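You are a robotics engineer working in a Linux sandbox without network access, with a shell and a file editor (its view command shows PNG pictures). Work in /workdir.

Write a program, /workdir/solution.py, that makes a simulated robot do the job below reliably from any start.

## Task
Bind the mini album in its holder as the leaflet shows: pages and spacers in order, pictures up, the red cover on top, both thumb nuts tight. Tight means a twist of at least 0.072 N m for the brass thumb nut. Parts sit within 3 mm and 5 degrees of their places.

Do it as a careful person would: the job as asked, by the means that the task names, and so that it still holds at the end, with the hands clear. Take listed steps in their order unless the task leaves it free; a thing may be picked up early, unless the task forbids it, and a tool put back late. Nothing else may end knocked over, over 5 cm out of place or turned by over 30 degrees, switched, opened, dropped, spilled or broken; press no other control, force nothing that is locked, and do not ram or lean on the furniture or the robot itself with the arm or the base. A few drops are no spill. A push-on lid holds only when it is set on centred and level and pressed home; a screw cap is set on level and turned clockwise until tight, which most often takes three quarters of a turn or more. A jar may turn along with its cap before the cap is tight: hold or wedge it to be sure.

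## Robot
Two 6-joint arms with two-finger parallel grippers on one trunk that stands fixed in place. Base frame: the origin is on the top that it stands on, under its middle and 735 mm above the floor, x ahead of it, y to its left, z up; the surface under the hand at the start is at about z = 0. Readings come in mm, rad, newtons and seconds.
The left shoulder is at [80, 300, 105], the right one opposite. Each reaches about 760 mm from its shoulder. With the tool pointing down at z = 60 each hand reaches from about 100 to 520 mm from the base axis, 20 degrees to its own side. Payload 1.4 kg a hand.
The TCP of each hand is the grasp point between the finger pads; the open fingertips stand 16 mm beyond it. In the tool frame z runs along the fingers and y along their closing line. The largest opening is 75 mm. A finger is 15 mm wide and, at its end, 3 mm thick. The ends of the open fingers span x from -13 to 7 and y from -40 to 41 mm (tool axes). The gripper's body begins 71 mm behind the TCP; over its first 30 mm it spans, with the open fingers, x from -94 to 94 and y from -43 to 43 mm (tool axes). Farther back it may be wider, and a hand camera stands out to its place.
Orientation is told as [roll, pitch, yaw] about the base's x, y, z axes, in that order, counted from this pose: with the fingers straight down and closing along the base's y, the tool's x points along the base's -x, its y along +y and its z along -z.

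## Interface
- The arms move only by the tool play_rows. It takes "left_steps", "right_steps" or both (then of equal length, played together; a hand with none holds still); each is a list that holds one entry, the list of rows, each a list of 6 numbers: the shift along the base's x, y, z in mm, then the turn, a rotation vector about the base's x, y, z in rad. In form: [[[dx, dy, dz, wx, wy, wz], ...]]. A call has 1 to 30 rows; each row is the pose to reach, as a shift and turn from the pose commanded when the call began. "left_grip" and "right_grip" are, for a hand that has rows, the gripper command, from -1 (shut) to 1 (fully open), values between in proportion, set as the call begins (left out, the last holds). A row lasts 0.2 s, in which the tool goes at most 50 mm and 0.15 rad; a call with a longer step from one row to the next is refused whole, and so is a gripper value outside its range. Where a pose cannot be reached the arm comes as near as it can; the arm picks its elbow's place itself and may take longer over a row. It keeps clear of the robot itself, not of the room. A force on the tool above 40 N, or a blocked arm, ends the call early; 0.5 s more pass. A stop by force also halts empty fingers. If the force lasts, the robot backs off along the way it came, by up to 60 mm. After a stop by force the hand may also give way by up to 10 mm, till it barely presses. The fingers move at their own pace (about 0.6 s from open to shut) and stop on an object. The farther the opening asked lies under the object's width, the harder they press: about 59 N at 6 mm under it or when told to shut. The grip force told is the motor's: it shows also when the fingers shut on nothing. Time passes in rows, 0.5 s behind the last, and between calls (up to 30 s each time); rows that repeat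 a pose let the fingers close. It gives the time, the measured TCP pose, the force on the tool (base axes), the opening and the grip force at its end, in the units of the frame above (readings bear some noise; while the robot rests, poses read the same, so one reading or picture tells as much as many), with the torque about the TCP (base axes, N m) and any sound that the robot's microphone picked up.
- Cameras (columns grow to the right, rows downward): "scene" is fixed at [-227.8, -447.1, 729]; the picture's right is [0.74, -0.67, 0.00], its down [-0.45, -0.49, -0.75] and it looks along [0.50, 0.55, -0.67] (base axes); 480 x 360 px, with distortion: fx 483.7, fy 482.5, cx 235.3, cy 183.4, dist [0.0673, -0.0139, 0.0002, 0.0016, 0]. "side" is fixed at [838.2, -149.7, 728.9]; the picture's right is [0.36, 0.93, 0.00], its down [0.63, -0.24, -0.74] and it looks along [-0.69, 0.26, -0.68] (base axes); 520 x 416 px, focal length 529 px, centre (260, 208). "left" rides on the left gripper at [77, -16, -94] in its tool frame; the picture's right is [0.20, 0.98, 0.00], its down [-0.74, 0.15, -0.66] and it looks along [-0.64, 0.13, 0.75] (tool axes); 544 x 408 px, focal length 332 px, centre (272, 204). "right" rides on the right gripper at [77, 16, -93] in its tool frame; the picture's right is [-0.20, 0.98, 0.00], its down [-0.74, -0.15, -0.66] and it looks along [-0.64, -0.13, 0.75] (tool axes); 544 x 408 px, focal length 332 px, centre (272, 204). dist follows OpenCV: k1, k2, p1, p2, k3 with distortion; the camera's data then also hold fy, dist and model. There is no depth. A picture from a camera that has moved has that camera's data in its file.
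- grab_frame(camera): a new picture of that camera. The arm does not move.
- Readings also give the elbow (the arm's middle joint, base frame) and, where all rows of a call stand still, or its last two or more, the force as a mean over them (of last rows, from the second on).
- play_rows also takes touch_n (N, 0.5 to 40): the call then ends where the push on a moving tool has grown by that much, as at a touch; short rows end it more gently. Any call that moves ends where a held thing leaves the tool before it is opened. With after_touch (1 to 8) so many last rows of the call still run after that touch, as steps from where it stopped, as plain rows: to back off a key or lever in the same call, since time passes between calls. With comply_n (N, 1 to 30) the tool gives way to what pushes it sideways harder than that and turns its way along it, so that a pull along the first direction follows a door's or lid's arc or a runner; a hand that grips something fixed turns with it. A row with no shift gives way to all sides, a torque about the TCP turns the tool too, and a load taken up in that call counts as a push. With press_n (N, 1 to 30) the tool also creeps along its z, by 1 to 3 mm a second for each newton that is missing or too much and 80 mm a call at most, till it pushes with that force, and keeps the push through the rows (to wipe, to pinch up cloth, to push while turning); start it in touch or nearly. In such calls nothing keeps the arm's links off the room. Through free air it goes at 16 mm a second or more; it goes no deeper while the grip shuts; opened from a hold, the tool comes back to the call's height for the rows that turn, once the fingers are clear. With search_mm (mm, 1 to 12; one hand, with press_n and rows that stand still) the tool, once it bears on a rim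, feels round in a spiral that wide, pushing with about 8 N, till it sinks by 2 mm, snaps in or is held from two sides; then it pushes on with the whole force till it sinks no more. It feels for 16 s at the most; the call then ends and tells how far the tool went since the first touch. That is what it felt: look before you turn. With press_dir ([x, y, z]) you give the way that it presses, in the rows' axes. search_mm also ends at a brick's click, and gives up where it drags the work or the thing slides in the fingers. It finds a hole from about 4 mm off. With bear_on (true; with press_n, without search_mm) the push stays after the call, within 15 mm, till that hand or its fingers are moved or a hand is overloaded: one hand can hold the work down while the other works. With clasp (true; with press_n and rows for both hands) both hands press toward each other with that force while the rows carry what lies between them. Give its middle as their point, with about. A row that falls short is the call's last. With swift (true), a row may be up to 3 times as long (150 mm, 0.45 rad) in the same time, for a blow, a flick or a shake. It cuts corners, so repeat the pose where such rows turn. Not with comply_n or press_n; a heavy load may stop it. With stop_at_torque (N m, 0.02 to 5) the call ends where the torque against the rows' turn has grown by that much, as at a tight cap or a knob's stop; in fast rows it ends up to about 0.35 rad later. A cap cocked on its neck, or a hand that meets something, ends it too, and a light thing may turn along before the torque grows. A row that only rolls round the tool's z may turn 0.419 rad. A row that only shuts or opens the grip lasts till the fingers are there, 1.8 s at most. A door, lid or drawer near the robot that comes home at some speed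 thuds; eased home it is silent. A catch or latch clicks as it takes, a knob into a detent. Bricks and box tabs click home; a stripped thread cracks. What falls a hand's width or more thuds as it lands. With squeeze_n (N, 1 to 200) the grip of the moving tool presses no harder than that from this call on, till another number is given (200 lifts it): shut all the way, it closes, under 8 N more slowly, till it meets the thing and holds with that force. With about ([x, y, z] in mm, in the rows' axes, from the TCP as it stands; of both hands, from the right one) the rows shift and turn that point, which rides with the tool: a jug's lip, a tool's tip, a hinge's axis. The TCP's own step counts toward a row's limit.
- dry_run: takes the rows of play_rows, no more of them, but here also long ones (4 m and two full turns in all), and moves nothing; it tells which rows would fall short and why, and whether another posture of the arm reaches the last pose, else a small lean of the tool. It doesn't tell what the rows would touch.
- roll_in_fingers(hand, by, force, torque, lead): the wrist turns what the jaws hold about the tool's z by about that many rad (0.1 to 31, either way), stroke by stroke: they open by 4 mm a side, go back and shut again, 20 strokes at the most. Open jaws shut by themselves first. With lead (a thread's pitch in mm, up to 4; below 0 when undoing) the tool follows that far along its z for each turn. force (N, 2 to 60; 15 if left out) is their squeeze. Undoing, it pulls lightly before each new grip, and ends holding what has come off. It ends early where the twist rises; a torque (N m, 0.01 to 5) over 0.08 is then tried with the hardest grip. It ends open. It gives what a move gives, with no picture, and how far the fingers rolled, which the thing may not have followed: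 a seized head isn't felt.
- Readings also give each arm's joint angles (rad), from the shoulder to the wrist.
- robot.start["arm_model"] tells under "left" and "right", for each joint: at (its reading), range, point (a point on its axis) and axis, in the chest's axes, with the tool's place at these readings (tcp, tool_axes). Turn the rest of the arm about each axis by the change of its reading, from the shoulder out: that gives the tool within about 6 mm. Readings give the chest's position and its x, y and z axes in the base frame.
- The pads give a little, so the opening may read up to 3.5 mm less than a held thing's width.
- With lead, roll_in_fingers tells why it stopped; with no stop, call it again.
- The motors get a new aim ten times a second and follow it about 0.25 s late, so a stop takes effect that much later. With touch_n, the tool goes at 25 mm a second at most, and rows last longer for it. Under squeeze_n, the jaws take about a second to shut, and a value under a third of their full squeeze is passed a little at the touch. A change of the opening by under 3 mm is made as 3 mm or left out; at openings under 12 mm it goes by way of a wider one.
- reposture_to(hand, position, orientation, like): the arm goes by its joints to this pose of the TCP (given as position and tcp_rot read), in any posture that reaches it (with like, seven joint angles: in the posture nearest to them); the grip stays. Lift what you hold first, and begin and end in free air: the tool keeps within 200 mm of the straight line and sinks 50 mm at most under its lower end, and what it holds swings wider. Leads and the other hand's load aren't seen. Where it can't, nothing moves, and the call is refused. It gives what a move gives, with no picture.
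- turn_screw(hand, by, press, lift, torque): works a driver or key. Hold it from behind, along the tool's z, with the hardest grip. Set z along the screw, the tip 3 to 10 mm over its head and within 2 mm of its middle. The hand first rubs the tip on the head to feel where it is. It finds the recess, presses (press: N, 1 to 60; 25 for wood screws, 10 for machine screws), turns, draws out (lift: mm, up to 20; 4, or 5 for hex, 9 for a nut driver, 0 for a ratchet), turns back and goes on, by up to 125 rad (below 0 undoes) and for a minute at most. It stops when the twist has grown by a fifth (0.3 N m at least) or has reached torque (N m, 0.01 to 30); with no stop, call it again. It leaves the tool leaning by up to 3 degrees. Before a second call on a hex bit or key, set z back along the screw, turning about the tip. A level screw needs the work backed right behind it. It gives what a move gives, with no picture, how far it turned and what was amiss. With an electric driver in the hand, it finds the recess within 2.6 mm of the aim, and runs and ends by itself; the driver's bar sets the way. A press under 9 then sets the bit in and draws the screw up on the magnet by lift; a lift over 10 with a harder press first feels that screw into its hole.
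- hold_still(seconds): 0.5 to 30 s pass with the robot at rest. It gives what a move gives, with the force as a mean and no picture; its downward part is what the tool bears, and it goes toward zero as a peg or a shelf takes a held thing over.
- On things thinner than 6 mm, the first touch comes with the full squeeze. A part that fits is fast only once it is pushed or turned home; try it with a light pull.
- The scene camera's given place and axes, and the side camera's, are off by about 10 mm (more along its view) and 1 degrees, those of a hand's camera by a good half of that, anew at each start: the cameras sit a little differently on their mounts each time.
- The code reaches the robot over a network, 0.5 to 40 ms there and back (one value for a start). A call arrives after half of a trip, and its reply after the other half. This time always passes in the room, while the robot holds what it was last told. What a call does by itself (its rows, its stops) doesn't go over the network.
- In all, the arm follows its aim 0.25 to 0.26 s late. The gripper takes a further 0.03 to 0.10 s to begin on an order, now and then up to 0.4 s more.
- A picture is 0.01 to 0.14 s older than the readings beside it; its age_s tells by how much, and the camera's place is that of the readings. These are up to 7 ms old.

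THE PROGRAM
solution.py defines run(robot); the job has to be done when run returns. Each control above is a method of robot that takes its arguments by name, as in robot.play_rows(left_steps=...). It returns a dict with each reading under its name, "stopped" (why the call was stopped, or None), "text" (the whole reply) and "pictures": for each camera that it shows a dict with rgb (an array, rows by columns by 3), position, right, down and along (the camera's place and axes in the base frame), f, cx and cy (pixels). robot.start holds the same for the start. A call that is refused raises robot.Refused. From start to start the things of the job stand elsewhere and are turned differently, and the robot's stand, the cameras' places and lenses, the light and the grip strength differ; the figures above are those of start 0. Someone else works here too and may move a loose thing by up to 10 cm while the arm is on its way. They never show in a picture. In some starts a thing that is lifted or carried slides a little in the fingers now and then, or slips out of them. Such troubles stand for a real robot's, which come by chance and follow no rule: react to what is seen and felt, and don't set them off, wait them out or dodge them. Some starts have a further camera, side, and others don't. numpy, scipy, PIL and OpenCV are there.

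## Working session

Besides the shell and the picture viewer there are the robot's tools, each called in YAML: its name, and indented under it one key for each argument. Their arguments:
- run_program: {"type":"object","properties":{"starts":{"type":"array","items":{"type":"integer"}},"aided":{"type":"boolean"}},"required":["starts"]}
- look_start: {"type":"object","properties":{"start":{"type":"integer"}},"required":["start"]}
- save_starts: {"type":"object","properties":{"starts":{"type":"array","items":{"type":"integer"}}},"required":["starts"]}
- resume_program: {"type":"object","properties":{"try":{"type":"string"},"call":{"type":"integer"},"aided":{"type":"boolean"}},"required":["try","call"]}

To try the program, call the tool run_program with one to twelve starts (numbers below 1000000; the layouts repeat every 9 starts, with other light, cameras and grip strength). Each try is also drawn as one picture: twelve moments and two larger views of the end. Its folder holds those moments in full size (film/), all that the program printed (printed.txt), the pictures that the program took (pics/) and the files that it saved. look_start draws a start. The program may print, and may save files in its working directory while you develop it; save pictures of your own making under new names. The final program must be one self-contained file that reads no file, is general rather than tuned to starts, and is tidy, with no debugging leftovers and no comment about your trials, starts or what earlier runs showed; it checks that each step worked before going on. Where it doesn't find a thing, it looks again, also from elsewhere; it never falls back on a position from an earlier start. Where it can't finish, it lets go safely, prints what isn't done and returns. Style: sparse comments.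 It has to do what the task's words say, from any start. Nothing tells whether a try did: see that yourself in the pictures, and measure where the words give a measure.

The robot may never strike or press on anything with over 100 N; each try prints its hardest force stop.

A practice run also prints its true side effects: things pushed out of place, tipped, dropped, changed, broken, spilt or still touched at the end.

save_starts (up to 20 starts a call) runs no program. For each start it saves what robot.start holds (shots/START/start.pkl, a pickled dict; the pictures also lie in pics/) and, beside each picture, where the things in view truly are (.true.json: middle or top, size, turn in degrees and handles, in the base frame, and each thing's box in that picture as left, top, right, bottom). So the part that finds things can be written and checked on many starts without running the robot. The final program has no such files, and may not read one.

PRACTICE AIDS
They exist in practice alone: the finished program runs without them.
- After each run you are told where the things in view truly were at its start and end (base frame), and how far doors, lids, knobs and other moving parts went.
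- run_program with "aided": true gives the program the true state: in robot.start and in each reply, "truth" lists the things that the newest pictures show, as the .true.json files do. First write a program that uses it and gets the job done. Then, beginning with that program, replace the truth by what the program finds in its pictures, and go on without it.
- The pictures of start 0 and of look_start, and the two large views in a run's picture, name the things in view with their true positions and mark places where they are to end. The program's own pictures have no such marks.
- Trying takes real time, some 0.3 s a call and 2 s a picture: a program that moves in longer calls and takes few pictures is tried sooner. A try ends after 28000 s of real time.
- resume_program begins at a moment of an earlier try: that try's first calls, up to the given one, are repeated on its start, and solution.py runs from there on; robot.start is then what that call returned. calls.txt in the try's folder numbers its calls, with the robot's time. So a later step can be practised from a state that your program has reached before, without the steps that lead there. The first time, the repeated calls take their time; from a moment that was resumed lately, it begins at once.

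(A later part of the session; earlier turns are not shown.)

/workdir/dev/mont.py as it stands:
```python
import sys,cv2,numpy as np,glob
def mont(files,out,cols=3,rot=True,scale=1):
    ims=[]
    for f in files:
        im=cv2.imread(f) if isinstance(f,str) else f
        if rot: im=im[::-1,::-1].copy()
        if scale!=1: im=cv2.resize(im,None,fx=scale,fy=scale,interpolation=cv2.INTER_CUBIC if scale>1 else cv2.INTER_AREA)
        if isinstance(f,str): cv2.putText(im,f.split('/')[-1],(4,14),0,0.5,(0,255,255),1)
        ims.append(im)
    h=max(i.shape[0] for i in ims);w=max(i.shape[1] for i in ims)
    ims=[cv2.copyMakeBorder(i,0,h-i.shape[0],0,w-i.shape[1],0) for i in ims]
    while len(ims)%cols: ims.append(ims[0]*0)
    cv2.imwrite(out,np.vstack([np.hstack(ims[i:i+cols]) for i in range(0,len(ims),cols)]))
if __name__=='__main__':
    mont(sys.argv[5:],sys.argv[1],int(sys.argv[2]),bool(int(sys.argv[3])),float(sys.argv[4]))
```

```bash
cd /workdir && cat src/d_arm.py
```

```text
# ---------------------------------------------------------------- arms

class Calibration:
    """Kalman filter for how far each hand truly is from its readings, and for the holder's place."""
    LOCAL = np.array([0.5] * 3 + [0.004] * 3)
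    ARM = np.r_[[0.04] * 6, [0.02] * 3, [6] * 3, [0.02] * 3, [2] * 3, [0.015] * 3, LOCAL]

    def __init__(self):
        self.P = spread(*self.ARM, *self.ARM, 40, 40, 0.2)
        self.x = np.zeros(len(self.P))
        self.first_seen = None

    @property
    def holder(self):
        return self.first_seen @ flat(*self.x[-3:-1], 0, self.x[-1])

    def basis(self, index, T, J):
        """The effect on the hand of joint zeros, sag, the arm's footing, the hand's seat and a local rest."""
        B, n = np.zeros((6, len(self.x))), len(self.ARM)
        B[:, index * n:(index + 1) * n] = np.c_[J, J[:, 1:4] * J[2, 1:4] / 300, lever(T[:3, 3] - (250, 80, 0)),
                                                both(T[:3, :3]), np.eye(6)]
        return B

    def forget(self, index, travel):
        local = np.arange(-6, 0) + (index + 1) * len(self.ARM)
        keep = math.exp(-travel / 0.6) * (1 - 0.1 * min(1.0, travel / 0.004))
        self.x[local] *= keep
        self.P[local] *= keep
        self.P[:, local] *= keep
        self.P[local, local] += (1 - keep ** 2) * self.LOCAL ** 2

    def loosen(self, index):
        """Allows for a hand that has been pushed off its readings."""
        local = np.arange(-6, 0) + (index + 1) * len(self.ARM)
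        self.P[local] = self.P[:, local] = 0
        self.P[local, local] = np.square([1.8] * 3 + [0.005] * 3)
        self.x[local[3:]] = 0

    def learn(self, H, doubt, offset, information):
        gain = self.P @ H.T @ np.linalg.inv(doubt)
        self.x += gain @ offset
        self.P -= gain @ (doubt - np.linalg.inv(np.linalg.inv(doubt) + information)) @ gain.T


def camera_pose(picture):
    axes = np.c_[picture["right"], picture["down"], picture["along"]]
    return pose(picture["position"], Rotation.from_matrix(axes).as_matrix())


class Arm:
    """One arm with its camera. told is the pose that is read, aim the one commanded, hand the true one."""
    DEAD_BAND = np.array([0.007, 0.018, 0.014, 0.009, 0.010, 0.010])
    ALL, WRIST, SHOULDER = [0, 1, 2, 3, 4, 5], [3, 4, 5], [1]

    def __init__(self, robot, side, calibration):
        self.robot, self.side, self.calibration = robot, side, calibration
        self.index, self.sign = (0, 1) if side == "left" else (1, -1)
        self.chain, self.told = Chain(robot.start, side), None
        self.read(robot.start)
        self.aim, self.aim_known, self.band = self.told, True, np.array([-self.DEAD_BAND, self.DEAD_BAND])
        self.told_mount = self.mount = inv(self.told) @ camera_pose(robot.start["pictures"][side])

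    def read(self, reply):
        self.q = np.array(reply[self.side + "_joint angles"])[self.chain.used]
        by_joints, self.J, _ = self.chain.forward(self.q)
        self.gap, self.force = reply[self.side + "_finger_gap"], np.array(reply[self.side + "_ft_force"])
        self.twist = reply[self.side + "_wrist_torque"][2]
        roll, pitch, yaw = reply[self.side + "_tcp_rot"]
        told = tool(reply[self.side + "_position"], yaw, pitch, roll)
        self.set_told(moved(told, diff(by_joints, told) / 2))

    def set_told(self, told):
        if self.told is not None:
            self.calibration.forget(self.index, norm(diff(told, self.told) * ([1 / 300] * 3 + [1] * 3)))
        self.told = told

    @property
    def hand(self):
        return moved(self.told, self.calibration.basis(self.index, self.told, self.J) @ self.calibration.x)

    @property
    def lag(self):
        return np.linalg.solve(self.J, diff(self.aim, self.told))

    def solve(self, goal):
        """The reading at which the hand is at a true pose, its joint angles and the room that they have left."""
        told, q = goal, self.chain.seed(goal)
        for _ in range(3):
            q, room = self.chain.inverse(told, q)
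            if room <= -1:
                break
            told = moved(goal, -self.calibration.basis(self.index, told, self.chain.forward(q)[1]) @ self.calibration.x)
        return told, q, room

    def is_free(self, *goals):
        """Whether the arm reaches these poses in turn without meeting the robot."""
        rows = [diff(self.solve(goal)[0], self.aim).tolist() for goal in goals]
        return "fall short" not in self.robot.dry_run(**{self.side + "_steps": [rows]})["text"]

    def play(self, path, grip=None, **options):
        """Runs through the commanded poses; tells whether it got to the end."""
        if grip is not None:
            options[self.side + "_grip"] = float(np.clip(grip / 37.5 - 1, -1, 1))
        for first in range(0, len(path), 30):
            part = path[first:first + 30]
            options[self.side + "_steps"] = [[diff(T, self.aim).tolist() for T in part]]
            self.reply = self.robot.play_rows(**options)
            self.read(self.reply)
            if self.reply["stopped"] or "out of reach" in self.reply["text"]:
                print("   short:", self.side, self.reply["stopped"], [l for l in self.reply["text"].splitlines() if "reach" in l])  # DEV
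                self.aim, self.aim_known = self.told, False
                return False
            self.aim = part[-1]
        return True

    def renew_aim(self):
        """A stop leaves the commanded pose unknown; in free air, this sets it anew."""
        goal = raised(self.told, 5)
        angles = Rotation.from_matrix(goal[:3, :3] @ DOWN).as_euler("xyz")
        try:
            self.read(self.robot.reposture_to(hand=self.side, position=goal[:3, 3].tolist(), orientation=angles.tolist(),
                                              like=list(self.reply[self.side + "_joint angles"])))
        except self.robot.Refused as refusal:
            print("   refused", refusal)  # DEV
            return
        self.aim, self.aim_known = goal, True

    def follow(self, joints, unhindered=True, **options):
        """Runs through these joint angles, leading each joint by its dead band."""
        q, lag, path = self.chain.inverse(self.told, self.q)[0], self.lag, []
        for target in joints:
            lag = np.clip(lag + 5 * (target - q), *self.band)
            path.append(self.chain.forward(target + lag)[0])
            q, drive = target, target - q
        done = self.play(self.spaced(path), **options)
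        if done and unhindered and norm(self.force) < 6:
            for end, way in enumerate((-1, 1)):
                sliding = (way * drive > 0.002) & (lag == self.band[end])
                seen = way * np.clip(way * self.lag, 0.5 * self.DEAD_BAND, 1.8 * self.DEAD_BAND)
                self.band[end] += 0.25 * sliding * (seen - self.band[end])
        return done

    def spaced(self, aims, step=45.0):
        path = [self.aim]
        for aim in aims:
            start, d = path[-1], diff(aim, path[-1])
            n = max(1, math.ceil(norm(d[:3]) / step), math.ceil(norm(d[3:]) / 0.14))
            path += [moved(start, d * (i + 1) / n) for i in range(n)]
        return path[1:] + path[-1:]

    def go(self, goal, step=12.0, **options):
        """Moves the hand in a straight line to a true pose."""
        d, q, joints = diff(self.solve(goal)[0], self.told), self.q, []
        n = max(2, math.ceil(max(norm(d[:3]), 200 * norm(d[3:])) / step))
        for i in range(n):
            q = self.chain.inverse(moved(self.told, d * (i + 1) / n), q)[0]
            joints.append(q)
        return self.follow(joints, **options)

    def travel(self, goal, **options):
        """Swings the hand through the air to a true pose, no lower than its way's ends."""
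        (told, end, _), joints = self.solve(goal), []
        n = 3 + math.ceil(max(norm(told[:3, 3] - self.told[:3, 3]) / 24, np.abs(end - self.q).max() / 0.09))
        for i in range(1, n + 1):
            part = (i / n + 0.5 - 0.5 * math.cos(math.pi * i / n)) / 2
            q = self.q + part * (end - self.q)
            T = self.chain.forward(q)[0]
            sag = self.told[2, 3] + part * (told[2, 3] - self.told[2, 3]) - T[2, 3]
            joints.append(self.chain.inverse(raised(T, sag), q)[0] if sag > 0 else q)
        return self.follow(joints, **options)

    def error(self, goal, point):
        return np.r_[apply(goal, point) - apply(self.hand, point), diff(goal, self.hand)[3:]]

    def jacobian(self, point):
        return lever(self.hand[:3, :3] @ point) @ self.J

    def nudge(self, error, point, joints, weights):
        """Works off an error at a point of the hand with these joints alone; friction holds the others."""
        dq, lag = np.zeros(6), self.lag
        dq[joints] = np.linalg.lstsq(self.jacobian(point)[:, joints] * np.c_[weights], error * weights, rcond=None)[0]
        way = np.sign(dq) * (np.abs(dq) > 0.001)
        band = np.abs(np.where(way > 0, self.band[1], self.band[0]))
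        pushed = way * np.clip(way * lag, 0.8 * band, band + 0.004) + dq
        lag = np.where(way != 0, pushed, 0.3 * lag + 0.7 * self.band.mean(0))
        return self.play(self.spaced([moved(self.told, self.J @ np.clip(lag, -0.07, 0.07))], 4.0))

    def excess(self, goal, point, limits):
        """The errors sideways, in height, in tilt and in yaw, as shares of their limits."""
        error = self.error(goal, point)
        return np.array([norm(error[:2]), abs(error[2]), norm(error[3:5]), abs(error[5])]) / limits

    def settle(self, goal, point, limits, tries=5):
        for _ in range(tries):
            error, excess = self.error(goal, point), self.excess(goal, point, limits)
            if excess.max() < 1:
                return
            if excess[2] > 1 or norm(error[:3]) > 6:
                self.nudge(error, point, self.ALL, [1, 1, 1, 150, 150, 150])
            elif excess[1] > 0.8:
                self.nudge(error, point, self.WRIST + self.SHOULDER, [1, 1, 1, 0, 0, 0.2 / limits[3]])
            else:
                self.nudge(error, point, self.WRIST, [1, 1, 0, 0, 0, 0.2 / limits[3]])

    def grip(self, opening, squeeze=None):
        options = {} if squeeze is None else {"squeeze_n": squeeze}
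        return self.play([self.aim] * (2 if opening else 5), grip=opening, **options)

    def look(self):
        picture = self.robot.grab_frame(camera=self.side)["pictures"][self.side]
        self.set_told(camera_pose(picture) @ inv(self.told_mount))
        self.picture = picture
        return Shot(picture, self.hand @ self.mount).without(self.hand, Fingers(self.gap).hulls())

    def find_mount(self, pictures):
        """Finds where the camera really sits from the open fingers, which stay sharp in the mean of many pictures."""
        shot = Shot(dict(pictures[0], rgb=np.mean([p["rgb"] for p in pictures], axis=0)), self.told_mount)
        fingers = Fingers(self.gap)
        edges = fingers.edges()
        log = cv2.GaussianBlur(np.log(shot.image.mean(2) + 10), (0, 0), 2)
        slope = np.dstack([cv2.Sobel(log, cv2.CV_32F, 1, 0), cv2.Sobel(log, cv2.CV_32F, 0, 1)])
        outward = shot.trace(np.eye(4), edges, 2)[1] * np.where(np.isin(edges[:, 7], (0, 3)), -1, 1)[:, None]
        shifts = np.stack(np.meshgrid(*[np.arange(-16, 16.1, 2)] * 3), axis=-1).reshape(-1, 3)
        score = np.tanh((sample(slope, shot.project(np.eye(4), edges[:, :3] + shifts[:, None])) * outward).sum(2)).mean(1)
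        fit = shot.fit(fingers, pose(shifts[score.argmax()]), spread(20, 20, 20, 0.012, 0.012, 0.012), expected=np.eye(4))
        self.mount = inv(fit.T) @ self.told_mount
        return fit.support

    def doubt(self, T, own):
        """How the filter's state shows in a thing's apparent pose, and that pose's covariance."""
        basis = self.calibration.basis(self.index, self.told, self.J)
        H = -both(T[:3, :3].T) @ lever(T[:3, 3] - self.hand[:3, 3]) @ basis
        if own is None:
            H[[0, 1, 5], [-3, -2, -1]] = 1
            own = spread(0.05, 0.05, 0.05, 0.001, 0.001, 0.001)
        return H, H @ self.calibration.P @ H.T + own

    def learn(self, shot, fit, expected, own):
        """Takes a fit into the calibration; gives the thing's pose as it stands after that."""
        H, doubt = self.doubt(expected, own)
        seen = inv(shot.T) @ fit.T
        self.calibration.learn(H, doubt, diff(inv(expected) @ fit.T, np.eye(4)), fit.information)
        shot.T = self.hand @ self.mount
        return shot.T @ seen
```

```bash
cd /workdir && sed -n 1,420p src/e_job.py
```

```text
# ---------------------------------------------------------------- the job

SPACER, NUT = Sheet("spacer", "brown", 8.0), Nut()
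ORDER = [Sheet("blue page", "blue"), SPACER, Sheet("yellow page", "yellow"), SPACER, Sheet("pink page", "pink"), SPACER,
         Sheet("green page", "green"), SPACER, Sheet("title page", "white"), Sheet("red cover", "red")]
FULL, THREAD_START = THICK * len(ORDER), 34.7
TIPS = np.array([0, 0, TIP_Z])
CLEAR_Z = 70.0
SQUEEZE, TURNING_SQUEEZE = 30.0, 22.0
TIGHT, NUT_DEPTH = 0.072, 7.5
LYING = spread(6, 6, 0.3, 0.004, 0.004, 0.1)
ASIDE = [np.array([r * math.cos(2.4 * i), r * math.sin(2.4 * i), 0]) for i, r in enumerate([0, 0] + [0.6] * 3 + [1.0] * 5)]


class Trouble(Exception):
    """A step did not work."""


class Part:
    """A loose thing at the pose T where it was last seen.

    held and grasped are its present and its first pose in the hand's frame; seat is its place
    in the back cover's frame, at height 0.
    """

    def __init__(self, thing, T, merit):
        self.thing, self.T, self.merit = thing, T, merit
        self.held = self.grasped = self.yaw = None
        self.seat = flat(0, HOLE_Y - thing.hole_y, thing.height)

    @property
    def middle(self):
        """The point of the underside that lies between the holes, in the hand's frame."""
        return apply(self.held, self.thing.holes.mean(0) - (0, 0, self.thing.height))


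def grip_pose(thing, along, pitch, yaw, depth):
    """The hand in a part's frame, its lowest fingertip corner this far under the part's top."""
    return flat(0, 0, 0, yaw) @ tool((-along, 0, 5.7 * abs(math.sin(pitch)) - depth), 0, pitch) @ pose(-TIPS)


def opening_for(thing):
    return min(75, thing.width + 18)


def with_tips_at(hand, z):
    return raised(hand, z - apply(hand, TIPS)[2])


class Job:
    def __init__(self, robot):
        self.robot, self.calibration, self.holder = robot, Calibration(), Holder()
        self.arms = [Arm(robot, side, self.calibration) for side in ("left", "right")]
        self.parts, self.todo, self.cover_shift = [], ORDER + [NUT, NUT], np.eye(4)
        self.busy, self.rear = None, 0.0

    @property
    def back_cover(self):
        return self.calibration.holder @ self.cover_shift

    # Looking

    def find_holder(self, arm, shot):
        centre = flat(*shot.ray_to(shot.centre - (0, 70), HOLDER_Z)[0])
        found = [shot.fit(self.holder, T, spread(15, 15, 15, 0.07, 0.07, 0.1), (9, 6, 4, 3, 2, 1.5, 1.5))
                 for lift in (0, -14, 14) for _, T in shot.search(self.holder, raised(centre, lift), 130, self.holder.yaws, 3, 2.5)]
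        fit = max(found, key=lambda f: f.support * min(f.visible, 0.6))
        print("   holder", arm.side, round(fit.support, 2), round(fit.visible, 2), fit.T[:3, 3])  # DEV
        if fit.support < 0.8 or fit.visible < 0.5:
            return False
        if self.calibration.first_seen is None:
            self.calibration.first_seen = flat(*fit.T[:2, 3], HOLDER_Z, yaw_of(fit.T))
        arm.learn(shot, fit, self.calibration.holder, None)
        return True

    def sight_holder(self, arm, shot, pushed=False):
        """Corrects the calibration by what shows of the holder."""
        if pushed:
            self.calibration.loosen(arm.index)
        expected = self.calibration.holder
        doubt = arm.doubt(expected, None)[1]
        view = shot.without(expected, [box(61, 30, 0, self.holder.stack)]) if self.holder.stack else shot
        if self.holder.stack == FULL:
            view = view.without(expected, [box(9, 9, FULL, POST_HEIGHT + 6, x, HOLE_Y) for x in (-HOLE_X, HOLE_X)])
        starts = [expected]
        if doubt[0, 0] + doubt[1, 1] > 3:
            starts += [T for _, T in view.search(self.holder, expected, 14, np.radians([-3, -1.5, 0, 1.5, 3]), 2)]
        fit = view.best_fit(self.holder, starts, doubt, expected)
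        if fit.support < 0.8 and not pushed:
            return self.sight_holder(arm, shot, True)
        self.robot.note("holder", arm=arm.side, shot=view, fit=fit, thing=self.holder.stack, off=diff(inv(expected) @ fit.T, np.eye(4)))  # DEV
        if fit.support < 0.65 or fit.good.sum() < 12:
            print("   holder not seen", round(fit.support, 2), fit.good.sum())  # DEV
            return False
        arm.learn(view, fit, expected, None)
        shot.T = view.T
        return True

    def sight_posts(self, shot, bare_from):
        """Finds where the back cover lies within its play in the holder."""
        posts, holder = Posts(bare_from), self.calibration.holder
        fit = shot.fit(posts, self.back_cover, spread(0.3, 0.3, 0.02, 0.001, 0.001, 0.003), (3, 2, 1.5, 1.5))
        self.robot.note("posts", shot=shot, fit=fit, thing=bare_from)  # DEV
        print("   posts", round(fit.support, 2), round(fit.visible, 2), diff(inv(holder) @ fit.T, np.eye(4))[[0, 1, 5]] * [1, 1, 1e3])  # DEV
        if fit.support > 0.7 and fit.visible > 0.4:
            self.cover_shift = flat(*np.clip((inv(holder) @ fit.T)[:2, 3], -0.6, 0.6), 0, yaw_of(inv(holder) @ fit.T))

    def merit(self, shot, thing, fit):
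        marks = fit.support_of(1) if thing is NUT else fit.support_of(4, 5)
        return (0.7 * fit.support + 0.3 * marks) * min(1.0, 0.4 + fit.visible) * min(1.0, 0.3 + shot.colour_match(thing, fit.T))

    def spot(self, arm, shot, thing, around, half, yaws, count, cell=1.5):
        """Where a thing may lie round a pose, as merit, fit and the pose that the fit began at; the best first."""
        found = []
        for _, T in shot.search(thing, around, half, yaws, count, cell):
            fit = shot.best_fit(thing, [T], arm.doubt(T, LYING)[1], T, (6, 4, 3, 2, 1.5))
            found.append((self.merit(shot, thing, fit), fit, T))
        return sorted(found, key=lambda entry: -entry[0])

    def missing(self):
        return [thing for thing in dict.fromkeys(self.todo)
                if sum(p.thing is thing and p.merit > 0.8 for p in self.parts) < self.todo.count(thing)]

    def gather(self, arm, shot, things):
        """Notes the things of these kinds that a picture shows."""
        x, y, _ = shot.ray_to(shot.centre - (0, 70), 0)[0]
        for thing in things:
            for z in ((NUT_HEIGHT,) if thing is NUT else (REST_Z,)):
                for merit, fit, start in self.spot(arm, shot, thing, flat(x, y, z), 140, thing.yaws, 5, 1.2 if thing is NUT else 2.0):
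                    self.robot.note("spot", arm=arm.side, thing=thing.name, merit=merit, T=fit.T, support=fit.support, visible=fit.visible)  # DEV
                    if merit < 0.5 or norm(fit.T[:2, 3] - self.calibration.holder[:2, 3]) < 50:
                        continue
                    T = arm.learn(shot, fit, start, LYING) if merit > 0.8 and thing.is_page else fit.T
                    near = [p for p in self.parts if p.thing is thing and norm(apply(p.T, (0, thing.hole_y, 0)) - apply(T, (0, thing.hole_y, 0))) < 15]
                    if all(p.merit < merit for p in near):
                        self.parts = [p for p in self.parts if p not in near] + [Part(thing, T, merit)]

    def park(self, arm):
        arm.travel(tool((300, 330 * arm.sign, 120)))

    def get_bearings(self, arm):
        """Finds the camera's place on the hand, then the holder."""
        pictures = []
        for x, y, pitch in ((330, 300, 0), (260, 290, 0.1), (300, 200, -0.1), (220, 160, 0.1)):
            arm.travel(tool((x, y * arm.sign, 125), 0, pitch), grip=75)
            arm.look()
            pictures.append(arm.picture)
        support = arm.find_mount(pictures)
        print("   mount", arm.side, round(support, 2), arm.mount[:3, 3])  # DEV
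        for x, y in ((220, 70), (270, 40), (200, 0), (270, 140), (200, -80), (300, -60)):
            if self.calibration.first_seen is not None:
                x, y, _ = apply(self.calibration.holder, (-45, 20 * arm.sign, 0))
            arm.travel(tool((x, y, 115), 0, -0.1))
            if self.find_holder(arm, arm.look()):
                break
        else:
            raise Trouble("the holder was not found")
        for x, y, z, yaw in ((-55, 35, 100, 0.25), (-35, 0, 78, 0), (-60, 5, 80, -0.3)):
            arm.travel(self.calibration.holder @ tool((x, y * arm.sign, z), yaw * arm.sign, -0.1))
            self.sight_holder(arm, arm.look())

    def survey(self, arm):
        near = [tool((200, y, 125), 0, 0.25) for y in ((200, 300, 400) if arm.sign > 0 else (-30, -130, -230))]
        far = [tool((310, y, 125), 0, -0.2) for y in ((20, 130, 250) if arm.sign > 0 else (-20, -120))]
        for view in far + near[::-1]:
            if self.missing() and arm.solve(view)[2] > 0.03:
                arm.travel(view)
                self.gather(arm, arm.look(), self.missing())

    # Picking up

    def seat(self, part, height):
        """A part's pose on the posts, its underside this far over the back cover."""
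        return raised(self.back_cover @ part.seat, height)

    def crowding(self, part, hand):
        """How near the open hand comes to the album, and how far it reaches out over what stands behind the parts."""
        points = apply(hand, np.vstack(Fingers(opening_for(part.thing)).hulls()))
        local = apply(inv(self.calibration.holder), points)
        room = min(np.linalg.norm(np.maximum(np.c_[np.abs(local[:, :2]), local[:, 2]] - corner, 0), axis=1).min()
                   for corner in ((77, 46, 0), (60, 29, self.holder.stack)))
        body = np.vstack([points, apply(hand, box(94, 43, -101, -71))])
        reach = (body[:, 0] - 0.7 * body[:, 2]).max() - self.rear
        return max(0, 10 - room) / 3 + max(0, reach - 12) / 10

    def grips(self, part):
        """The ways to take a part, as cost, the part's yaw in its seat and the hand in the part's frame."""
        thing = part.thing
        if thing is NUT:
            return [(0, -yaw, grip_pose(NUT, 0, 0, yaw, NUT_DEPTH)) for yaw in np.radians(np.arange(0, 360, 20))]
        alongs = {24: 0, 10: 0.6, -8: 1.0, -24: 1.6} if thing.is_page else {8: 0, -4: 0.6}
        return [(cost + 2 * abs(pitch + 0.05), 0 if thing.is_page else yaw, grip_pose(thing, along, pitch, yaw, THICK + 1.5))
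                for yaw in (0, math.pi) for along, cost in alongs.items() for pitch in (-0.35, -0.2, -0.1, 0, 0.15, 0.3, 0.45)]

    def plan(self, part):
        """The arm and the grip that suit both where a part lies and the holder."""
        ranked = []
        for arm in self.arms:
            seat = self.nut_seat(arm) if part.thing is NUT else part.seat
            for cost, yaw, grip in self.grips(part):
                hand, room = part.T @ grip, 1.0
                if norm(hand[:2, 3] - arm.chain.point[0, :2]) > 520:
                    continue
                over = raised(self.back_cover @ seat, POST_HEIGHT + 10) @ flat(0, 0, 0, yaw) @ grip
                for goal in (over, with_tips_at(hand, CLEAR_Z), hand):
                    room = min(room, arm.solve(goal)[2]) if room > 0.04 else room
                if room > 0.04:
                    if part.thing is NUT:
                        cost += norm(over[:2, 3] - arm.chain.point[0, :2]) / 100 + 0.2 * norm(diff(over, hand)[3:])
                    ranked.append((cost + 12 * max(0, 0.18 - room) + self.crowding(part, hand), arm, yaw, grip, seat))
        for cost, arm, yaw, grip, seat in sorted(ranked, key=lambda entry: entry[0]):
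            hand = part.T @ grip
            inward = pose(np.r_[arm.chain.point[0, :2] - hand[:2, 3], 0] * 8 / norm(arm.chain.point[0, :2] - hand[:2, 3]))
            if arm.is_free(with_tips_at(hand, CLEAR_Z), inward @ with_tips_at(hand, CLEAR_Z), inward @ raised(hand, -4)):
                part.T, part.seat = part.T @ flat(0, 0, 0, -yaw), seat
                print("   plan cost", round(cost, 2), "crowding", round(self.crowding(part, hand), 2), "yaw", round(yaw_of(hand), 2))  # DEV
                return arm, flat(0, 0, 0, yaw) @ grip
        raise Trouble(f"the {part.thing.name} is out of reach")

    def relocate(self, arm, part, half):
        """Finds a part again near where it was; tells whether it is there."""
        shot, thing = arm.look(), part.thing
        around = flat(*part.T[:2, 3], NUT_HEIGHT if thing is NUT else REST_Z, yaw_of(part.T))
        merit, fit, start = self.spot(arm, shot, thing, around, half, thing.yaws[:1] if thing is NUT else np.radians(np.arange(-half, half + 1, 2) * 0.7), 3)[0]
        self.robot.note("part", arm=arm.side, shot=shot, fit=fit, thing=thing, merit=merit)  # DEV
        if merit < 0.5:
            return False
        part.T = arm.learn(shot, fit, start, LYING)
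        return True

    def pick(self, arm, part, grip):
        thing = part.thing
        arm.travel(with_tips_at(part.T @ grip, CLEAR_Z), grip=opening_for(thing))
        if not self.relocate(arm, part, 15):
            raise Trouble(f"the {thing.name} is not where it was")
        arm.go(raised(part.T @ grip, 16))
        if not self.relocate(arm, part, 5):
            raise Trouble(f"the {thing.name} is not where it was")
        limits = (1.2, 0.8, 0.02, 4 * thing.aim_limits[3])
        arm.settle(raised(part.T @ grip, 16), TIPS, (2.5, 3, 0.03, 1.5 * limits[3]))
        arm.go(part.T @ grip, step=4)
        for _ in range(3):
            arm.settle(part.T @ grip, TIPS, limits)
            if not self.relocate(arm, part, 3):
                raise Trouble(f"the {thing.name} is not where it was")
            if arm.excess(part.T @ grip, TIPS, limits).max() < 1.3:
                break
        print("   grasp error", arm.error(part.T @ grip, TIPS) * [1, 1, 1, 1e3, 1e3, 1e3])  # DEV
        arm.grip(0, SQUEEZE)
        print("   gap", arm.gap, arm.reply[arm.side + "_gripper_force"])  # DEV
        part.held = part.grasped = moved(inv(grip), diff(inv(arm.hand) @ part.T, inv(grip)) * (1, 0, 1, 1, 1, 0))
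        arm.go(raised(arm.hand, 12), step=4)
        arm.go(with_tips_at(arm.hand, CLEAR_Z))
        self.sight_held(arm, part, arm.look())

    def sight_held(self, arm, part, shot):
        """Finds how a part sits in the fingers."""
        thing, expected = part.thing, arm.hand @ part.grasped
        fit = shot.best_fit(thing, [arm.hand @ part.held], thing.in_grip, expected)
        self.robot.note("held", arm=arm.side, shot=shot, fit=fit, thing=thing, off=diff(inv(expected) @ fit.T, np.eye(4)))  # DEV
        if fit.support < 0.5 or abs(arm.gap - thing.width) > 5:
            raise Trouble(f"the {thing.name} is not in the fingers")
        part.held = inv(arm.hand) @ fit.T

    # Threading

    def sight_both(self, arm, part, pushed=False):
        """Looks at the held part and the holder; gives the picture."""
        shot = arm.look()
        self.sight_held(arm, part, shot)
        self.sight_holder(arm, shot.without(arm.hand @ part.held, [part.thing.hull], 3), pushed)
        shot.T = arm.hand @ arm.mount
        return shot

    def hand_for(self, part, height, shift=(0, 0, 0)):
        return pose(shift) @ self.seat(part, height) @ inv(part.held)

    def heights(self, arm, part):
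        """How far the lower rims of a held part's holes are over the back cover."""
        return apply(inv(self.back_cover) @ arm.hand @ part.held, part.thing.holes)[:, 2] - part.thing.height

    def poised(self, arm, part, step, height, aside):
        """The hand at a height from which a dip of the shoulder alone centres the holes at a step of the posts."""
        twist = arm.jacobian(part.middle)[:, 1]
        twist, level = twist / twist[2], self.hand_for(part, step)
        centre = apply(level, part.middle)
        return pose(centre + twist[:3] * (height - step) + aside, turn(twist[3:] * (height - part.thing.threaded - 1))) @ pose(-centre) @ level

    def dip(self, arm, part, height):
        for _ in range(3):
            drop = self.heights(arm, part).mean() - height
            if drop > 1.2:
                arm.nudge(np.array([0, 0, -min(drop, 7), 0, 0, 0]), part.middle, arm.SHOULDER, [0, 0, 1, 0, 0, 0])

    def thread(self, arm, part):
        """Works a part over the posts' tips, and a sheet then over the step where their shanks begin."""
        thing = part.thing
        arm.travel(self.hand_for(part, POST_HEIGHT + 20) if thing is NUT else self.hand_for(part, POST_HEIGHT + 12, (-12, -42, 0)))
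        shot = self.sight_both(arm, part)
        self.sight_posts(shot.without(arm.hand @ part.held, [thing.hull]), self.holder.stack + 2)
        arm.go(self.poised(arm, part, POST_HEIGHT, POST_HEIGHT + 8, 0), step=8)
        arm.settle(self.poised(arm, part, POST_HEIGHT, POST_HEIGHT + 5, 0), part.middle, (1, 1.5, 0.03, 2 * thing.aim_limits[3]), 3)
        misses, dipped, touched, looks = {POST_HEIGHT: 0, SHANK_HEIGHT: 0}, False, False, 0
        for _ in range(80):
            shot = self.sight_both(arm, part, touched)
            heights, looks = self.heights(arm, part), looks + 1
            print("   at", (apply(inv(self.back_cover) @ arm.hand @ part.held, thing.holes) - apply(part.seat, thing.holes)).ravel(), arm.force, "dipped" * int(dipped))  # DEV
            if heights.max() < thing.threaded:
                print("  through", *misses.values())  # DEV
                return
            step = POST_HEIGHT if thing is NUT or heights.max() > POST_HEIGHT - 1.2 else SHANK_HEIGHT
            caught = dipped and heights.min() < step + 0.6
            misses[step] += caught
            if misses[step] >= len(ASIDE):
                break
            if heights.max() < 33:
                self.sight_posts(shot, heights.max() + THICK + 1)
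            height = np.clip(heights.mean(), step + 2.2 + np.ptp(heights) / 2, step + (6 if step == POST_HEIGHT else 4.5))
            goal = self.poised(arm, part, step, height, ASIDE[misses[step]])
            print("     excess", arm.excess(goal, part.middle, thing.aim_limits))  # DEV
            dipped = not caught and arm.excess(goal, part.middle, thing.aim_limits).max() < 1 + 0.15 * looks
            if caught:
                arm.nudge(np.array([0, 0, step + 3 - heights.mean(), 0, 0, 0]), part.middle, arm.SHOULDER, [0, 0, 1, 0, 0, 0])
            if dipped:
                self.dip(arm, part, step - (5.5 if step == POST_HEIGHT else 3))
                touched, looks = True, 0
            else:
                arm.settle(goal, part.middle, thing.aim_limits, 7)
        raise Trouble(f"the {thing.name} does not go onto the posts")

    def lay(self, arm, part):
        """Lowers a threaded sheet until the fingertips are just over the stack, and lets it go."""
        thing = part.thing
        height = min(self.holder.stack + (3.5 if thing.is_page else 6), SHANK_HEIGHT - 2)
        if self.heights(arm, part).mean() > height + 2:
            arm.go(self.hand_for(part, height, (0, -0.3, 0)), step=3)
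            self.sight_both(arm, part, True)
            print("   low", (apply(inv(self.back_cover) @ arm.hand @ part.held, thing.holes - (0, 0, THICK)) - [[-40, 21, 0], [40, 21, 0]]).ravel(), arm.force)  # DEV
        arm.grip(thing.width + 10)
        arm.go(with_tips_at(arm.hand, CLEAR_Z), step=8)
        self.holder.stack += THICK
        shot = arm.look()
        self.sight_holder(arm, shot, True)
        self.sight_posts(shot, self.holder.stack + 2)
        expected = self.seat(part, self.holder.stack - THICK)
        fit = shot.best_fit(thing, [expected], spread(0.7, 0.7, 1, 0.02, 0.02, 0.01), expected)
        self.robot.note("seated", arm=arm.side, shot=shot, fit=fit, thing=thing)  # DEV
        print("   seated", round(fit.support, 2), diff(inv(expected) @ fit.T, np.eye(4)) * [1, 1, 1, 1e3, 1e3, 1e3])  # DEV

    # Nuts

    def stroke(self, arm, post):
        """The yaws between which a hand turns the nut on a post."""
        x, y, _ = apply(inv(self.back_cover), arm.chain.point[0])
        middle = math.atan2(HOLE_Y - y, post - x)
        return middle + 1.5, middle - 1.5

    def nut_seat(self, arm):
        """The next post, at a yaw from which the camera sees the holder's near corner."""
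        post = HOLE_X * (-1, 1)[self.todo.count(NUT) % 2]
        first, last = self.stroke(arm, post)
        outward = first + wrap(math.atan2(-HOLE_X, -post) - first + 1.5) - 1.5
        return flat(post, HOLE_Y, NUT_HEIGHT, np.clip(outward, last + 0.7, first))

    def swing(self, arm, part, yaw, height):
        """Turns the hand round the post to a yaw."""
        joints = []
        for part.yaw in np.linspace(part.yaw, yaw, 2 + int(abs(yaw - part.yaw) / 0.13))[1:]:
            part.seat = flat(*part.seat[:3, 3], part.yaw)
            joints.append(arm.solve(self.hand_for(part, height))[1])
        arm.follow(joints, unhindered=arm.gap > NUT.width + 4)

    def sight_nut(self, arm, part, height, sure):
        """Looks at a nut on its post and gives its height; where that is sure, the nut serves as a landmark."""
        shot = arm.look()
        self.sight_holder(arm, shot, True)
        expected = self.seat(part, height)
        own = spread(0.3, 0.3, 0.6 if sure else 3, 0.01, 0.01, 0.01)
        fit = shot.best_fit(NUT, [expected, raised(expected, -2), raised(expected, 2)], arm.doubt(expected, own)[1], expected, (6, 4, 3, 2, 1.5))
        self.robot.note("nut", arm=arm.side, shot=shot, fit=fit, thing=NUT)  # DEV
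        print("   nut", round(fit.support, 2), "expected", round(height, 1), diff(inv(expected) @ fit.T, np.eye(4))[:3], arm.error(self.hand_for(part, height), TIPS)[:3])  # DEV
        if fit.support < 0.5:
            raise Trouble("the thumb nut is not on its post")
        return height + (inv(expected) @ arm.learn(shot, fit, expected, own))[2, 3]

    def twists_hard(self, arm, part, last, height, idle):
        """Turns on in short steps; tells whether the wrist twisted well over the mark more than once."""
        hard = 0
        for yaw in np.arange(part.yaw - 0.3, last - 0.1, -0.3):
            self.swing(arm, part, yaw, height)
            print("   twist", arm.twist, "idle", idle, "gap", arm.gap)  # DEV
            hard += arm.twist - idle > 1.7 * TIGHT
            if hard == 3:
                break
        return hard >= 2

    def screw(self, arm, part):
        """Runs a nut down stroke by stroke; the squeeze limits the twist, for the fingers slip on the tight nut."""
        first, last = self.stroke(arm, part.seat[0, 3])
        part.yaw = view = last + (yaw_of(part.seat) - last) % (2 * math.pi)
        height, idle, squeeze, tight = THREAD_START, [], TURNING_SQUEEZE, False
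        for _ in range(26):
            pressing = min(self.heights(arm, part)[0], height + 1) - 1.5
            drop = PITCH * (part.yaw - last) / (2 * math.pi)
            if height > FULL:
                self.swing(arm, part, last, pressing)
                idle.append(arm.twist)
            else:
                tight = self.twists_hard(arm, part, last, pressing, np.median(idle))
                squeeze = min(36, squeeze + 2)
            height = max(FULL, height - drop)
            arm.grip(opening_for(NUT) - 4)
            part.held = inv(grip_pose(NUT, 0, 0, 0, NUT_DEPTH))
            if tight:
                break
            self.swing(arm, part, first, height)
            self.sight_nut(arm, part, height, True)
            arm.settle(self.hand_for(part, height), TIPS, (1.0, 1.2, 0.03, 0.1), 4)
```

```bash
cd /workdir && sed -n 420,500p src/e_job.py; cat dev/build.py dev/lib.py dev/s.py dev/st.py dev/e_sheets.py; ls dev; nproc; free -g
```

```text
            arm.settle(self.hand_for(part, height), TIPS, (1.0, 1.2, 0.03, 0.1), 4)
            arm.grip(0, squeeze)
        self.swing(arm, part, view, height + 3)
        height = self.sight_nut(arm, part, height, False)
        arm.go(with_tips_at(arm.hand, CLEAR_Z + 10), step=8)
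        if not tight or height > FULL + 1.5:
            raise Trouble("the thumb nut does not screw down")

    # The whole

    def take_turn(self, arm):
        if self.busy not in (None, arm):
            self.park(self.busy)
        self.busy = arm

    def recover(self):
        arm = self.busy
        arm.go(with_tips_at(arm.hand, CLEAR_Z + 20), step=8, grip=75)
        if not arm.aim_known:
            arm.renew_aim()
        for arm in sorted(self.arms, key=lambda other: other is not self.busy):
            if self.missing():
                self.take_turn(arm)
                self.survey(arm)

    def work(self):
        troubles = 0
        while self.todo:
            self.robot.checkpoint(self)  # DEV
            thing = self.todo[0]
            part = max((p for p in self.parts if p.thing is thing), key=lambda p: p.merit)
            self.parts.remove(part)
            try:
                arm, grip = self.plan(part)
                print(thing.name, arm.side, apply(grip, TIPS), round(math.asin(grip[0, 2]), 2))  # DEV
                self.take_turn(arm)
                self.pick(arm, part, grip)
                self.thread(arm, part)
                if thing is NUT:
                    self.screw(arm, part)
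                else:
                    self.lay(arm, part)
                self.todo.pop(0)
            except Trouble as trouble:
                print("Trouble:", trouble)
                self.robot.checkpoint(self, part=part)  # DEV
                troubles += 1
                if troubles > 3:
                    raise
                self.recover()
        self.park(self.busy)

    def bind(self):
        for arm in self.arms:
            self.take_turn(arm)
            self.get_bearings(arm)
            self.survey(arm)
        self.rear = max(apply(p.T, p.thing.hull)[:, 0].max() for p in self.parts if p.merit > 0.75)
        for p in self.parts: print("  ", p.thing.name, p.T[:3, 3], round(math.degrees(yaw_of(p.T))), round(p.merit, 2))  # DEV
        self.work()


def run(robot):
    Job(robot).bind()
import sys,glob
# build.py final | dev | path/to/experiment.py  [replay_run calls]
mode=sys.argv[1]
t=''.join(open(f).read() for f in sorted(glob.glob('/workdir/src/*.py')))
if mode=='final': t=''.join(l for l in t.splitlines(True) if not l.rstrip().endswith('# DEV'))
else:
    if mode!='dev': t+='\n\n'+open(mode).read()
    t+='\nQUIET=200\nREPLAY=%r\n'%((sys.argv[2],int(sys.argv[3])) if len(sys.argv)>2 else None,)
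    t+=open('/workdir/dev/rec.py').read()
open('/workdir/solution.py','w').write(t)
compile(t,'solution.py','exec');print(len(t.splitlines()),'lines')
import sys,glob,pickle
sys.path.insert(0,'/workdir/dev')
from data import *
for _f in sorted(glob.glob('/workdir/src/*.py')): exec(compile(open(_f).read(),_f,'exec'))
np.set_printoptions(precision=2,suppress=True,linewidth=170)
def camT(p): return pose(p['position'],Rotation.from_matrix(np.c_[p['right'],p['down'],p['along']]).as_matrix())
def draw(shot,items,s=1):
    im=shot.image[:,:,::-1].copy();im[shot.free==0]=im[shot.free==0]*0.9+(12,0,12)
    im=cv2.resize(im.clip(0,255).astype(np.uint8),None,fx=s,fy=s,interpolation=cv2.INTER_CUBIC)
    for thing,T in items:
        f=T if isinstance(T,Fit) else None;T=f.T if f else T
        e=thing.edges(apply(inv(T),shot.T[:3,3]));uv=(shot.project(T,e[:,:3])+.5)*s-.5
        for i,u in enumerate(uv):
            c=(0,255,0) if f is None or len(f.good)!=len(uv) or f.good[i] else (0,0,255) if f.seen[i] else (255,128,0)
            x,y=np.round(u).astype(int)
            if 0<=x<im.shape[1] and 0<=y<im.shape[0]: im[y:y+1+(s>1),x:x+1+(s>1)]=c
    return im
THINGS={t.name:t for t in ORDER+[NUT]}
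def load(run):
    if len(run)<4: run=sorted(glob.glob(f'/workdir/runs/{run}*'))[0].split('/')[-1]
    L=pickle.load(open(f'/workdir/runs/{run}/log.pkl','rb'));notes=[];pic=truth=None
    for e in L:
        if e[0]=='grab_frame': pic=e[2]['pictures'][e[1]['camera']];truth=e[2].get('truth')
        if e[0]=='note':
            d=dict(e[2],tag=e[1],pic=pic,truth=truth)
            if 'shot' in d:
                s=Shot(pic,d['shot']['T']);s.free=np.unpackbits(d['shot']['free']).reshape(s.free.shape);d['shot']=s
            if 'fit' in d: f=object.__new__(Fit);f.__dict__.update(d['fit']);d['fit']=f
            if e[1]=='holder': h=Holder();h.stack=d['thing'];d['thing']=h
            elif e[1]=='posts': d['thing']=Posts(d['thing'])
            elif d.get('thing') in THINGS: d['thing']=THINGS[d['thing']]
            notes.append(d)
    return L,notes
def show(notes,ns,s=1,crop=None):
    out=[]
    for n in ns:
        N=[d for d in notes if d['n']==n and 'fit' in d]
        if not N: continue
        sh=N[0]['shot'];items=[]
        for d in N:
            f=d['fit'];f2=object.__new__(Fit);f2.__dict__.update(f.__dict__,T=sh.T@inv(d['shot'].T)@f.T);items.append((d['thing'],f2))
        im=draw(sh,items,s)
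        if crop: im=im[crop[1]*s:crop[3]*s,crop[0]*s:crop[2]*s].copy()
        cv2.putText(im,'%d %s'%(n,' '.join('%s %.2f'%(d['tag'],d['fit'].support) for d in N)),(4,14),0,0.5,(0,255,255),1);out.append(im)
    return out
from lib import *
# s.py run scale cols [x0,y0,x1,y1] n n n ...
L,N=load(sys.argv[1]);s=int(sys.argv[2]);a=sys.argv[4:];crop=None
if ',' in a[0]: crop=[int(v) for v in a.pop(0).split(',')]
mont(show(N,[int(v) for v in a],s,crop),'/workdir/tmp/a.png',int(sys.argv[3]),False)
from lib import *
import io
class Recorder: pass
class U(pickle.Unpickler):
    def persistent_load(s,p): return None if p[0]=='robot' else globals()[p[1]] if p[0]=='cls' else THINGS[p[1]]
def states(run):
    S=pickle.load(open(f'/workdir/runs/{run}/states.pkl','rb'));return {n:U(io.BytesIO(b)).load() for n,b in S.items()}
_init=Job.__init__
def __init__(s,robot): _init(s,robot)
_plan=Job.plan
class Done(Exception): pass
def plan(s,part):
    if part.thing is NUT:
        a,g=_plan(s,part); print('nut plan',a.side); s.park(s.busy); raise Done
    return _plan(s,part)
Job.plan=plan
a0.py
base0.py
base1.py
build.py
bundle.py
data.py
e_dry.py
e_fine.py
e_hop.py
e_nut1.py
e_nut2.py
e_nut3.py
e_nut4.py
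e_nut5.py
e_rig.py
e_sheets.py
e_views.py
geo0.py
geo1.py
geo2.py
geo3.py
geo4.py
geo5.py
joints.py
kin.py
lib.py
mkstate.py
mont.py
n0.py
n1.py
n2.py
n3.py
r1.py
r10.py
r11.py
r12.py
r2.py
r3.py
r4.py
r5.py
r6.py
r7.py
r8.py
r9.py
rec.py
s.py
st.py
t_all.py
t_band.py
t_kin.py
t_mount.py
v1.py
v2.py
v3.py
v4.py
v5.py
v6.py
v7.py
v8.py
2
               total        used        free      shared  buff/cache   available
Mem:               3           0           3           0           0           3
Swap:              0           0           0
```

```bash
cd /workdir && cat dev/rec.py dev/data.py; grep -n "checkpoint\|Trouble\|plan cost\|through\|seated" runs/022_start14/out.txt | head -80
```

```text
import pickle, traceback, time, io
def _pack(v):
    if isinstance(v,Shot): return dict(T=v.T.copy(),free=np.packbits(v.free))
    if isinstance(v,Fit): return dict(v.__dict__)
    if isinstance(v,(Sheet,Nut)): return v.name
    return v
class _P(pickle.Pickler):
    def persistent_id(s,o):
        if isinstance(o,Recorder): return ('robot','')
        if isinstance(o,(Sheet,Nut)): return ('thing',o.name)
        if isinstance(o,type) and globals().get(o.__name__) is o and o.__name__!='Rotation': return ('cls',o.__name__)
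class _U(pickle.Unpickler):
    def persistent_load(s,p): return REC if p[0]=='robot' else globals()[p[1]] if p[0]=='cls' else {t.name:t for t in ORDER+[NUT]}[p[1]]
class Recorder:
    def __init__(s,robot):
        s.robot=robot; s.start=robot.start; s.Refused=robot.Refused; s.log=[('start',{},robot.start)]; s.n=0; s.states={}
    def __getattr__(s,name):
        def call(**kw):
            s.n+=1
            try: r=getattr(s.robot,name)(**kw)
            except s.Refused as e:
                s.log.append((name,kw,('refused',str(e)))); raise
            s.log.append((name,kw,r)); return r
        return call
    def checkpoint(s,job,**extra):
        f=io.BytesIO(); _P(f).dump((job,extra)); s.states[s.n]=f.getvalue(); print('   checkpoint')
    def note(s,tag,**kw): s.log.append(('note',tag,dict({k:_pack(v) for k,v in kw.items()},n=s.n)))
_run=run
def run(robot):
    global REC,print
    REC=Recorder(robot); lines=[]; import builtins
    def print(*a): lines.append('%4d '%REC.n+' '.join(map(str,a)))
    t=time.process_time(); np.set_printoptions(precision=1,suppress=True,linewidth=170)
    try:
        if REPLAY:
            job,extra=_U(io.BytesIO(pickle.load(open('/workdir/runs/%s/states.pkl'%REPLAY[0],'rb'))[REPLAY[1]])).load(); REC.n=REPLAY[1]
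            REC.log.append(('note','resume',dict(n=REC.n,aims={a.side:a.aim for a in job.arms})))
            (globals().get('resume') or Job.work)(job,**extra)
        else: _run(REC)
    except Exception: print(traceback.format_exc())
    finally:
        pickle.dump(REC.log,open('log.pkl','wb')); pickle.dump(REC.states,open('states.pkl','wb')); open('out.txt','w').write('\n'.join(lines)+'\n')
        builtins.print('\n'.join(l for l in lines if not l.startswith('     ',4) and not l.startswith('    ',4))[-QUIET:],'\ncpu',round(time.process_time()-t))
import pickle,cv2,numpy as np
from mont import mont
def pics(run):
    L=pickle.load(open(f'/workdir/runs/{run}/log.pkl','rb'))
    P=[]
    for k,s,d in L:
        if k=='pic': d['side']=s; P.append(d)
    return P
def bgr(d,label=None):
    a=d['pic']['rgb'][:,:,::-1].copy()
    if label is not None: cv2.putText(a,str(label),(4,14),0,0.5,(0,255,255),1)
    return a
def zoom(im,x,y,w=100,h=100,s=5): return cv2.resize(im[y:y+h,x:x+w],None,fx=s,fy=s,interpolation=cv2.INTER_CUBIC)
19:  53    checkpoint
20:  54    plan cost 0.1 crowding 0.0 yaw 0.08
53: 129   through 0 1
56: 134    seated 0.87 [ 0.2 -0.2  0.4  1.3 -1.5 -5.4]
57: 134    checkpoint
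58: 135    plan cost 0.1 crowding 0.0 yaw 1.97
102: 251   through 1 1
105: 256    seated 0.83 [ 0.2 -0.1 -0.1 -2.1  0.1 -1.7]
106: 256    checkpoint
107: 257    plan cost 0.1 crowding 0.0 yaw -0.1
123: 294   through 0 0
126: 299    seated 0.9 [ 0.5 -0.4  0.4 -2.4  5.4  2.5]
127: 299    checkpoint
128: 300    plan cost 0.1 crowding 0.0 yaw 1.54
150: 347   through 1 0
153: 352    seated 0.83 [-0.3  0.3 -0.3  0.8  8.2  2.1]
154: 352    checkpoint
155: 353    plan cost 0.1 crowding 0.0 yaw 0.09
169: 378   through 0 0
172: 383    seated 0.79 [ 0.   0.6  0.4  0.9 17.3 10.4]
173: 383    checkpoint
174: 384    plan cost 0.1 crowding 0.0 yaw 1.53
196: 429   through 1 0
199: 434    seated 0.81 [ 0.4 -0.7 -0.3 -0.   1.   1.5]
200: 434    checkpoint
201: 435    plan cost 0.1 crowding 0.0 yaw -0.1
217: 470   through 0 0
220: 475    seated 0.91 [-0.6 -0.1  0.3 -5.9  3.1  0.3]
221: 475    checkpoint
222: 476    plan cost 0.1 crowding 0.0 yaw 2.0
254: 533   through 0 1
256: 536    seated 0.89 [ 0.1 -0.9 -0.3 -2.5 -0.1 -6.7]
257: 536    checkpoint
258: 542    plan cost 0.7 crowding 0.0 yaw -0.1
274: 580   through 0 0
276: 583    seated 0.92 [ -0.6  -0.2   0.2  -1.9   6.9 -10.8]
277: 583    checkpoint
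278: 584    plan cost 0.1 crowding 0.0 yaw 0.1
398: 830 Trouble: the red cover does not go onto the posts
399: 830    checkpoint
400: 854    checkpoint
401: 855    plan cost 11.03 crowding 10.73 yaw -0.41
403: 857 Trouble: the red cover is not where it was
404: 857    checkpoint
405: 881    checkpoint
406: 882    plan cost 7.44 crowding 7.14 yaw 0.3
408: 885 Trouble: the red cover is not where it was
409: 885    checkpoint
410: 909    checkpoint
411: 910    plan cost 9.49 crowding 8.89 yaw -0.04
413: 913 Trouble: the red cover is not where it was
414: 913    checkpoint
429:    raise Trouble(f"the {thing.name} is not where it was")
430:<run_path>.Trouble: the red cover is not where it was
```

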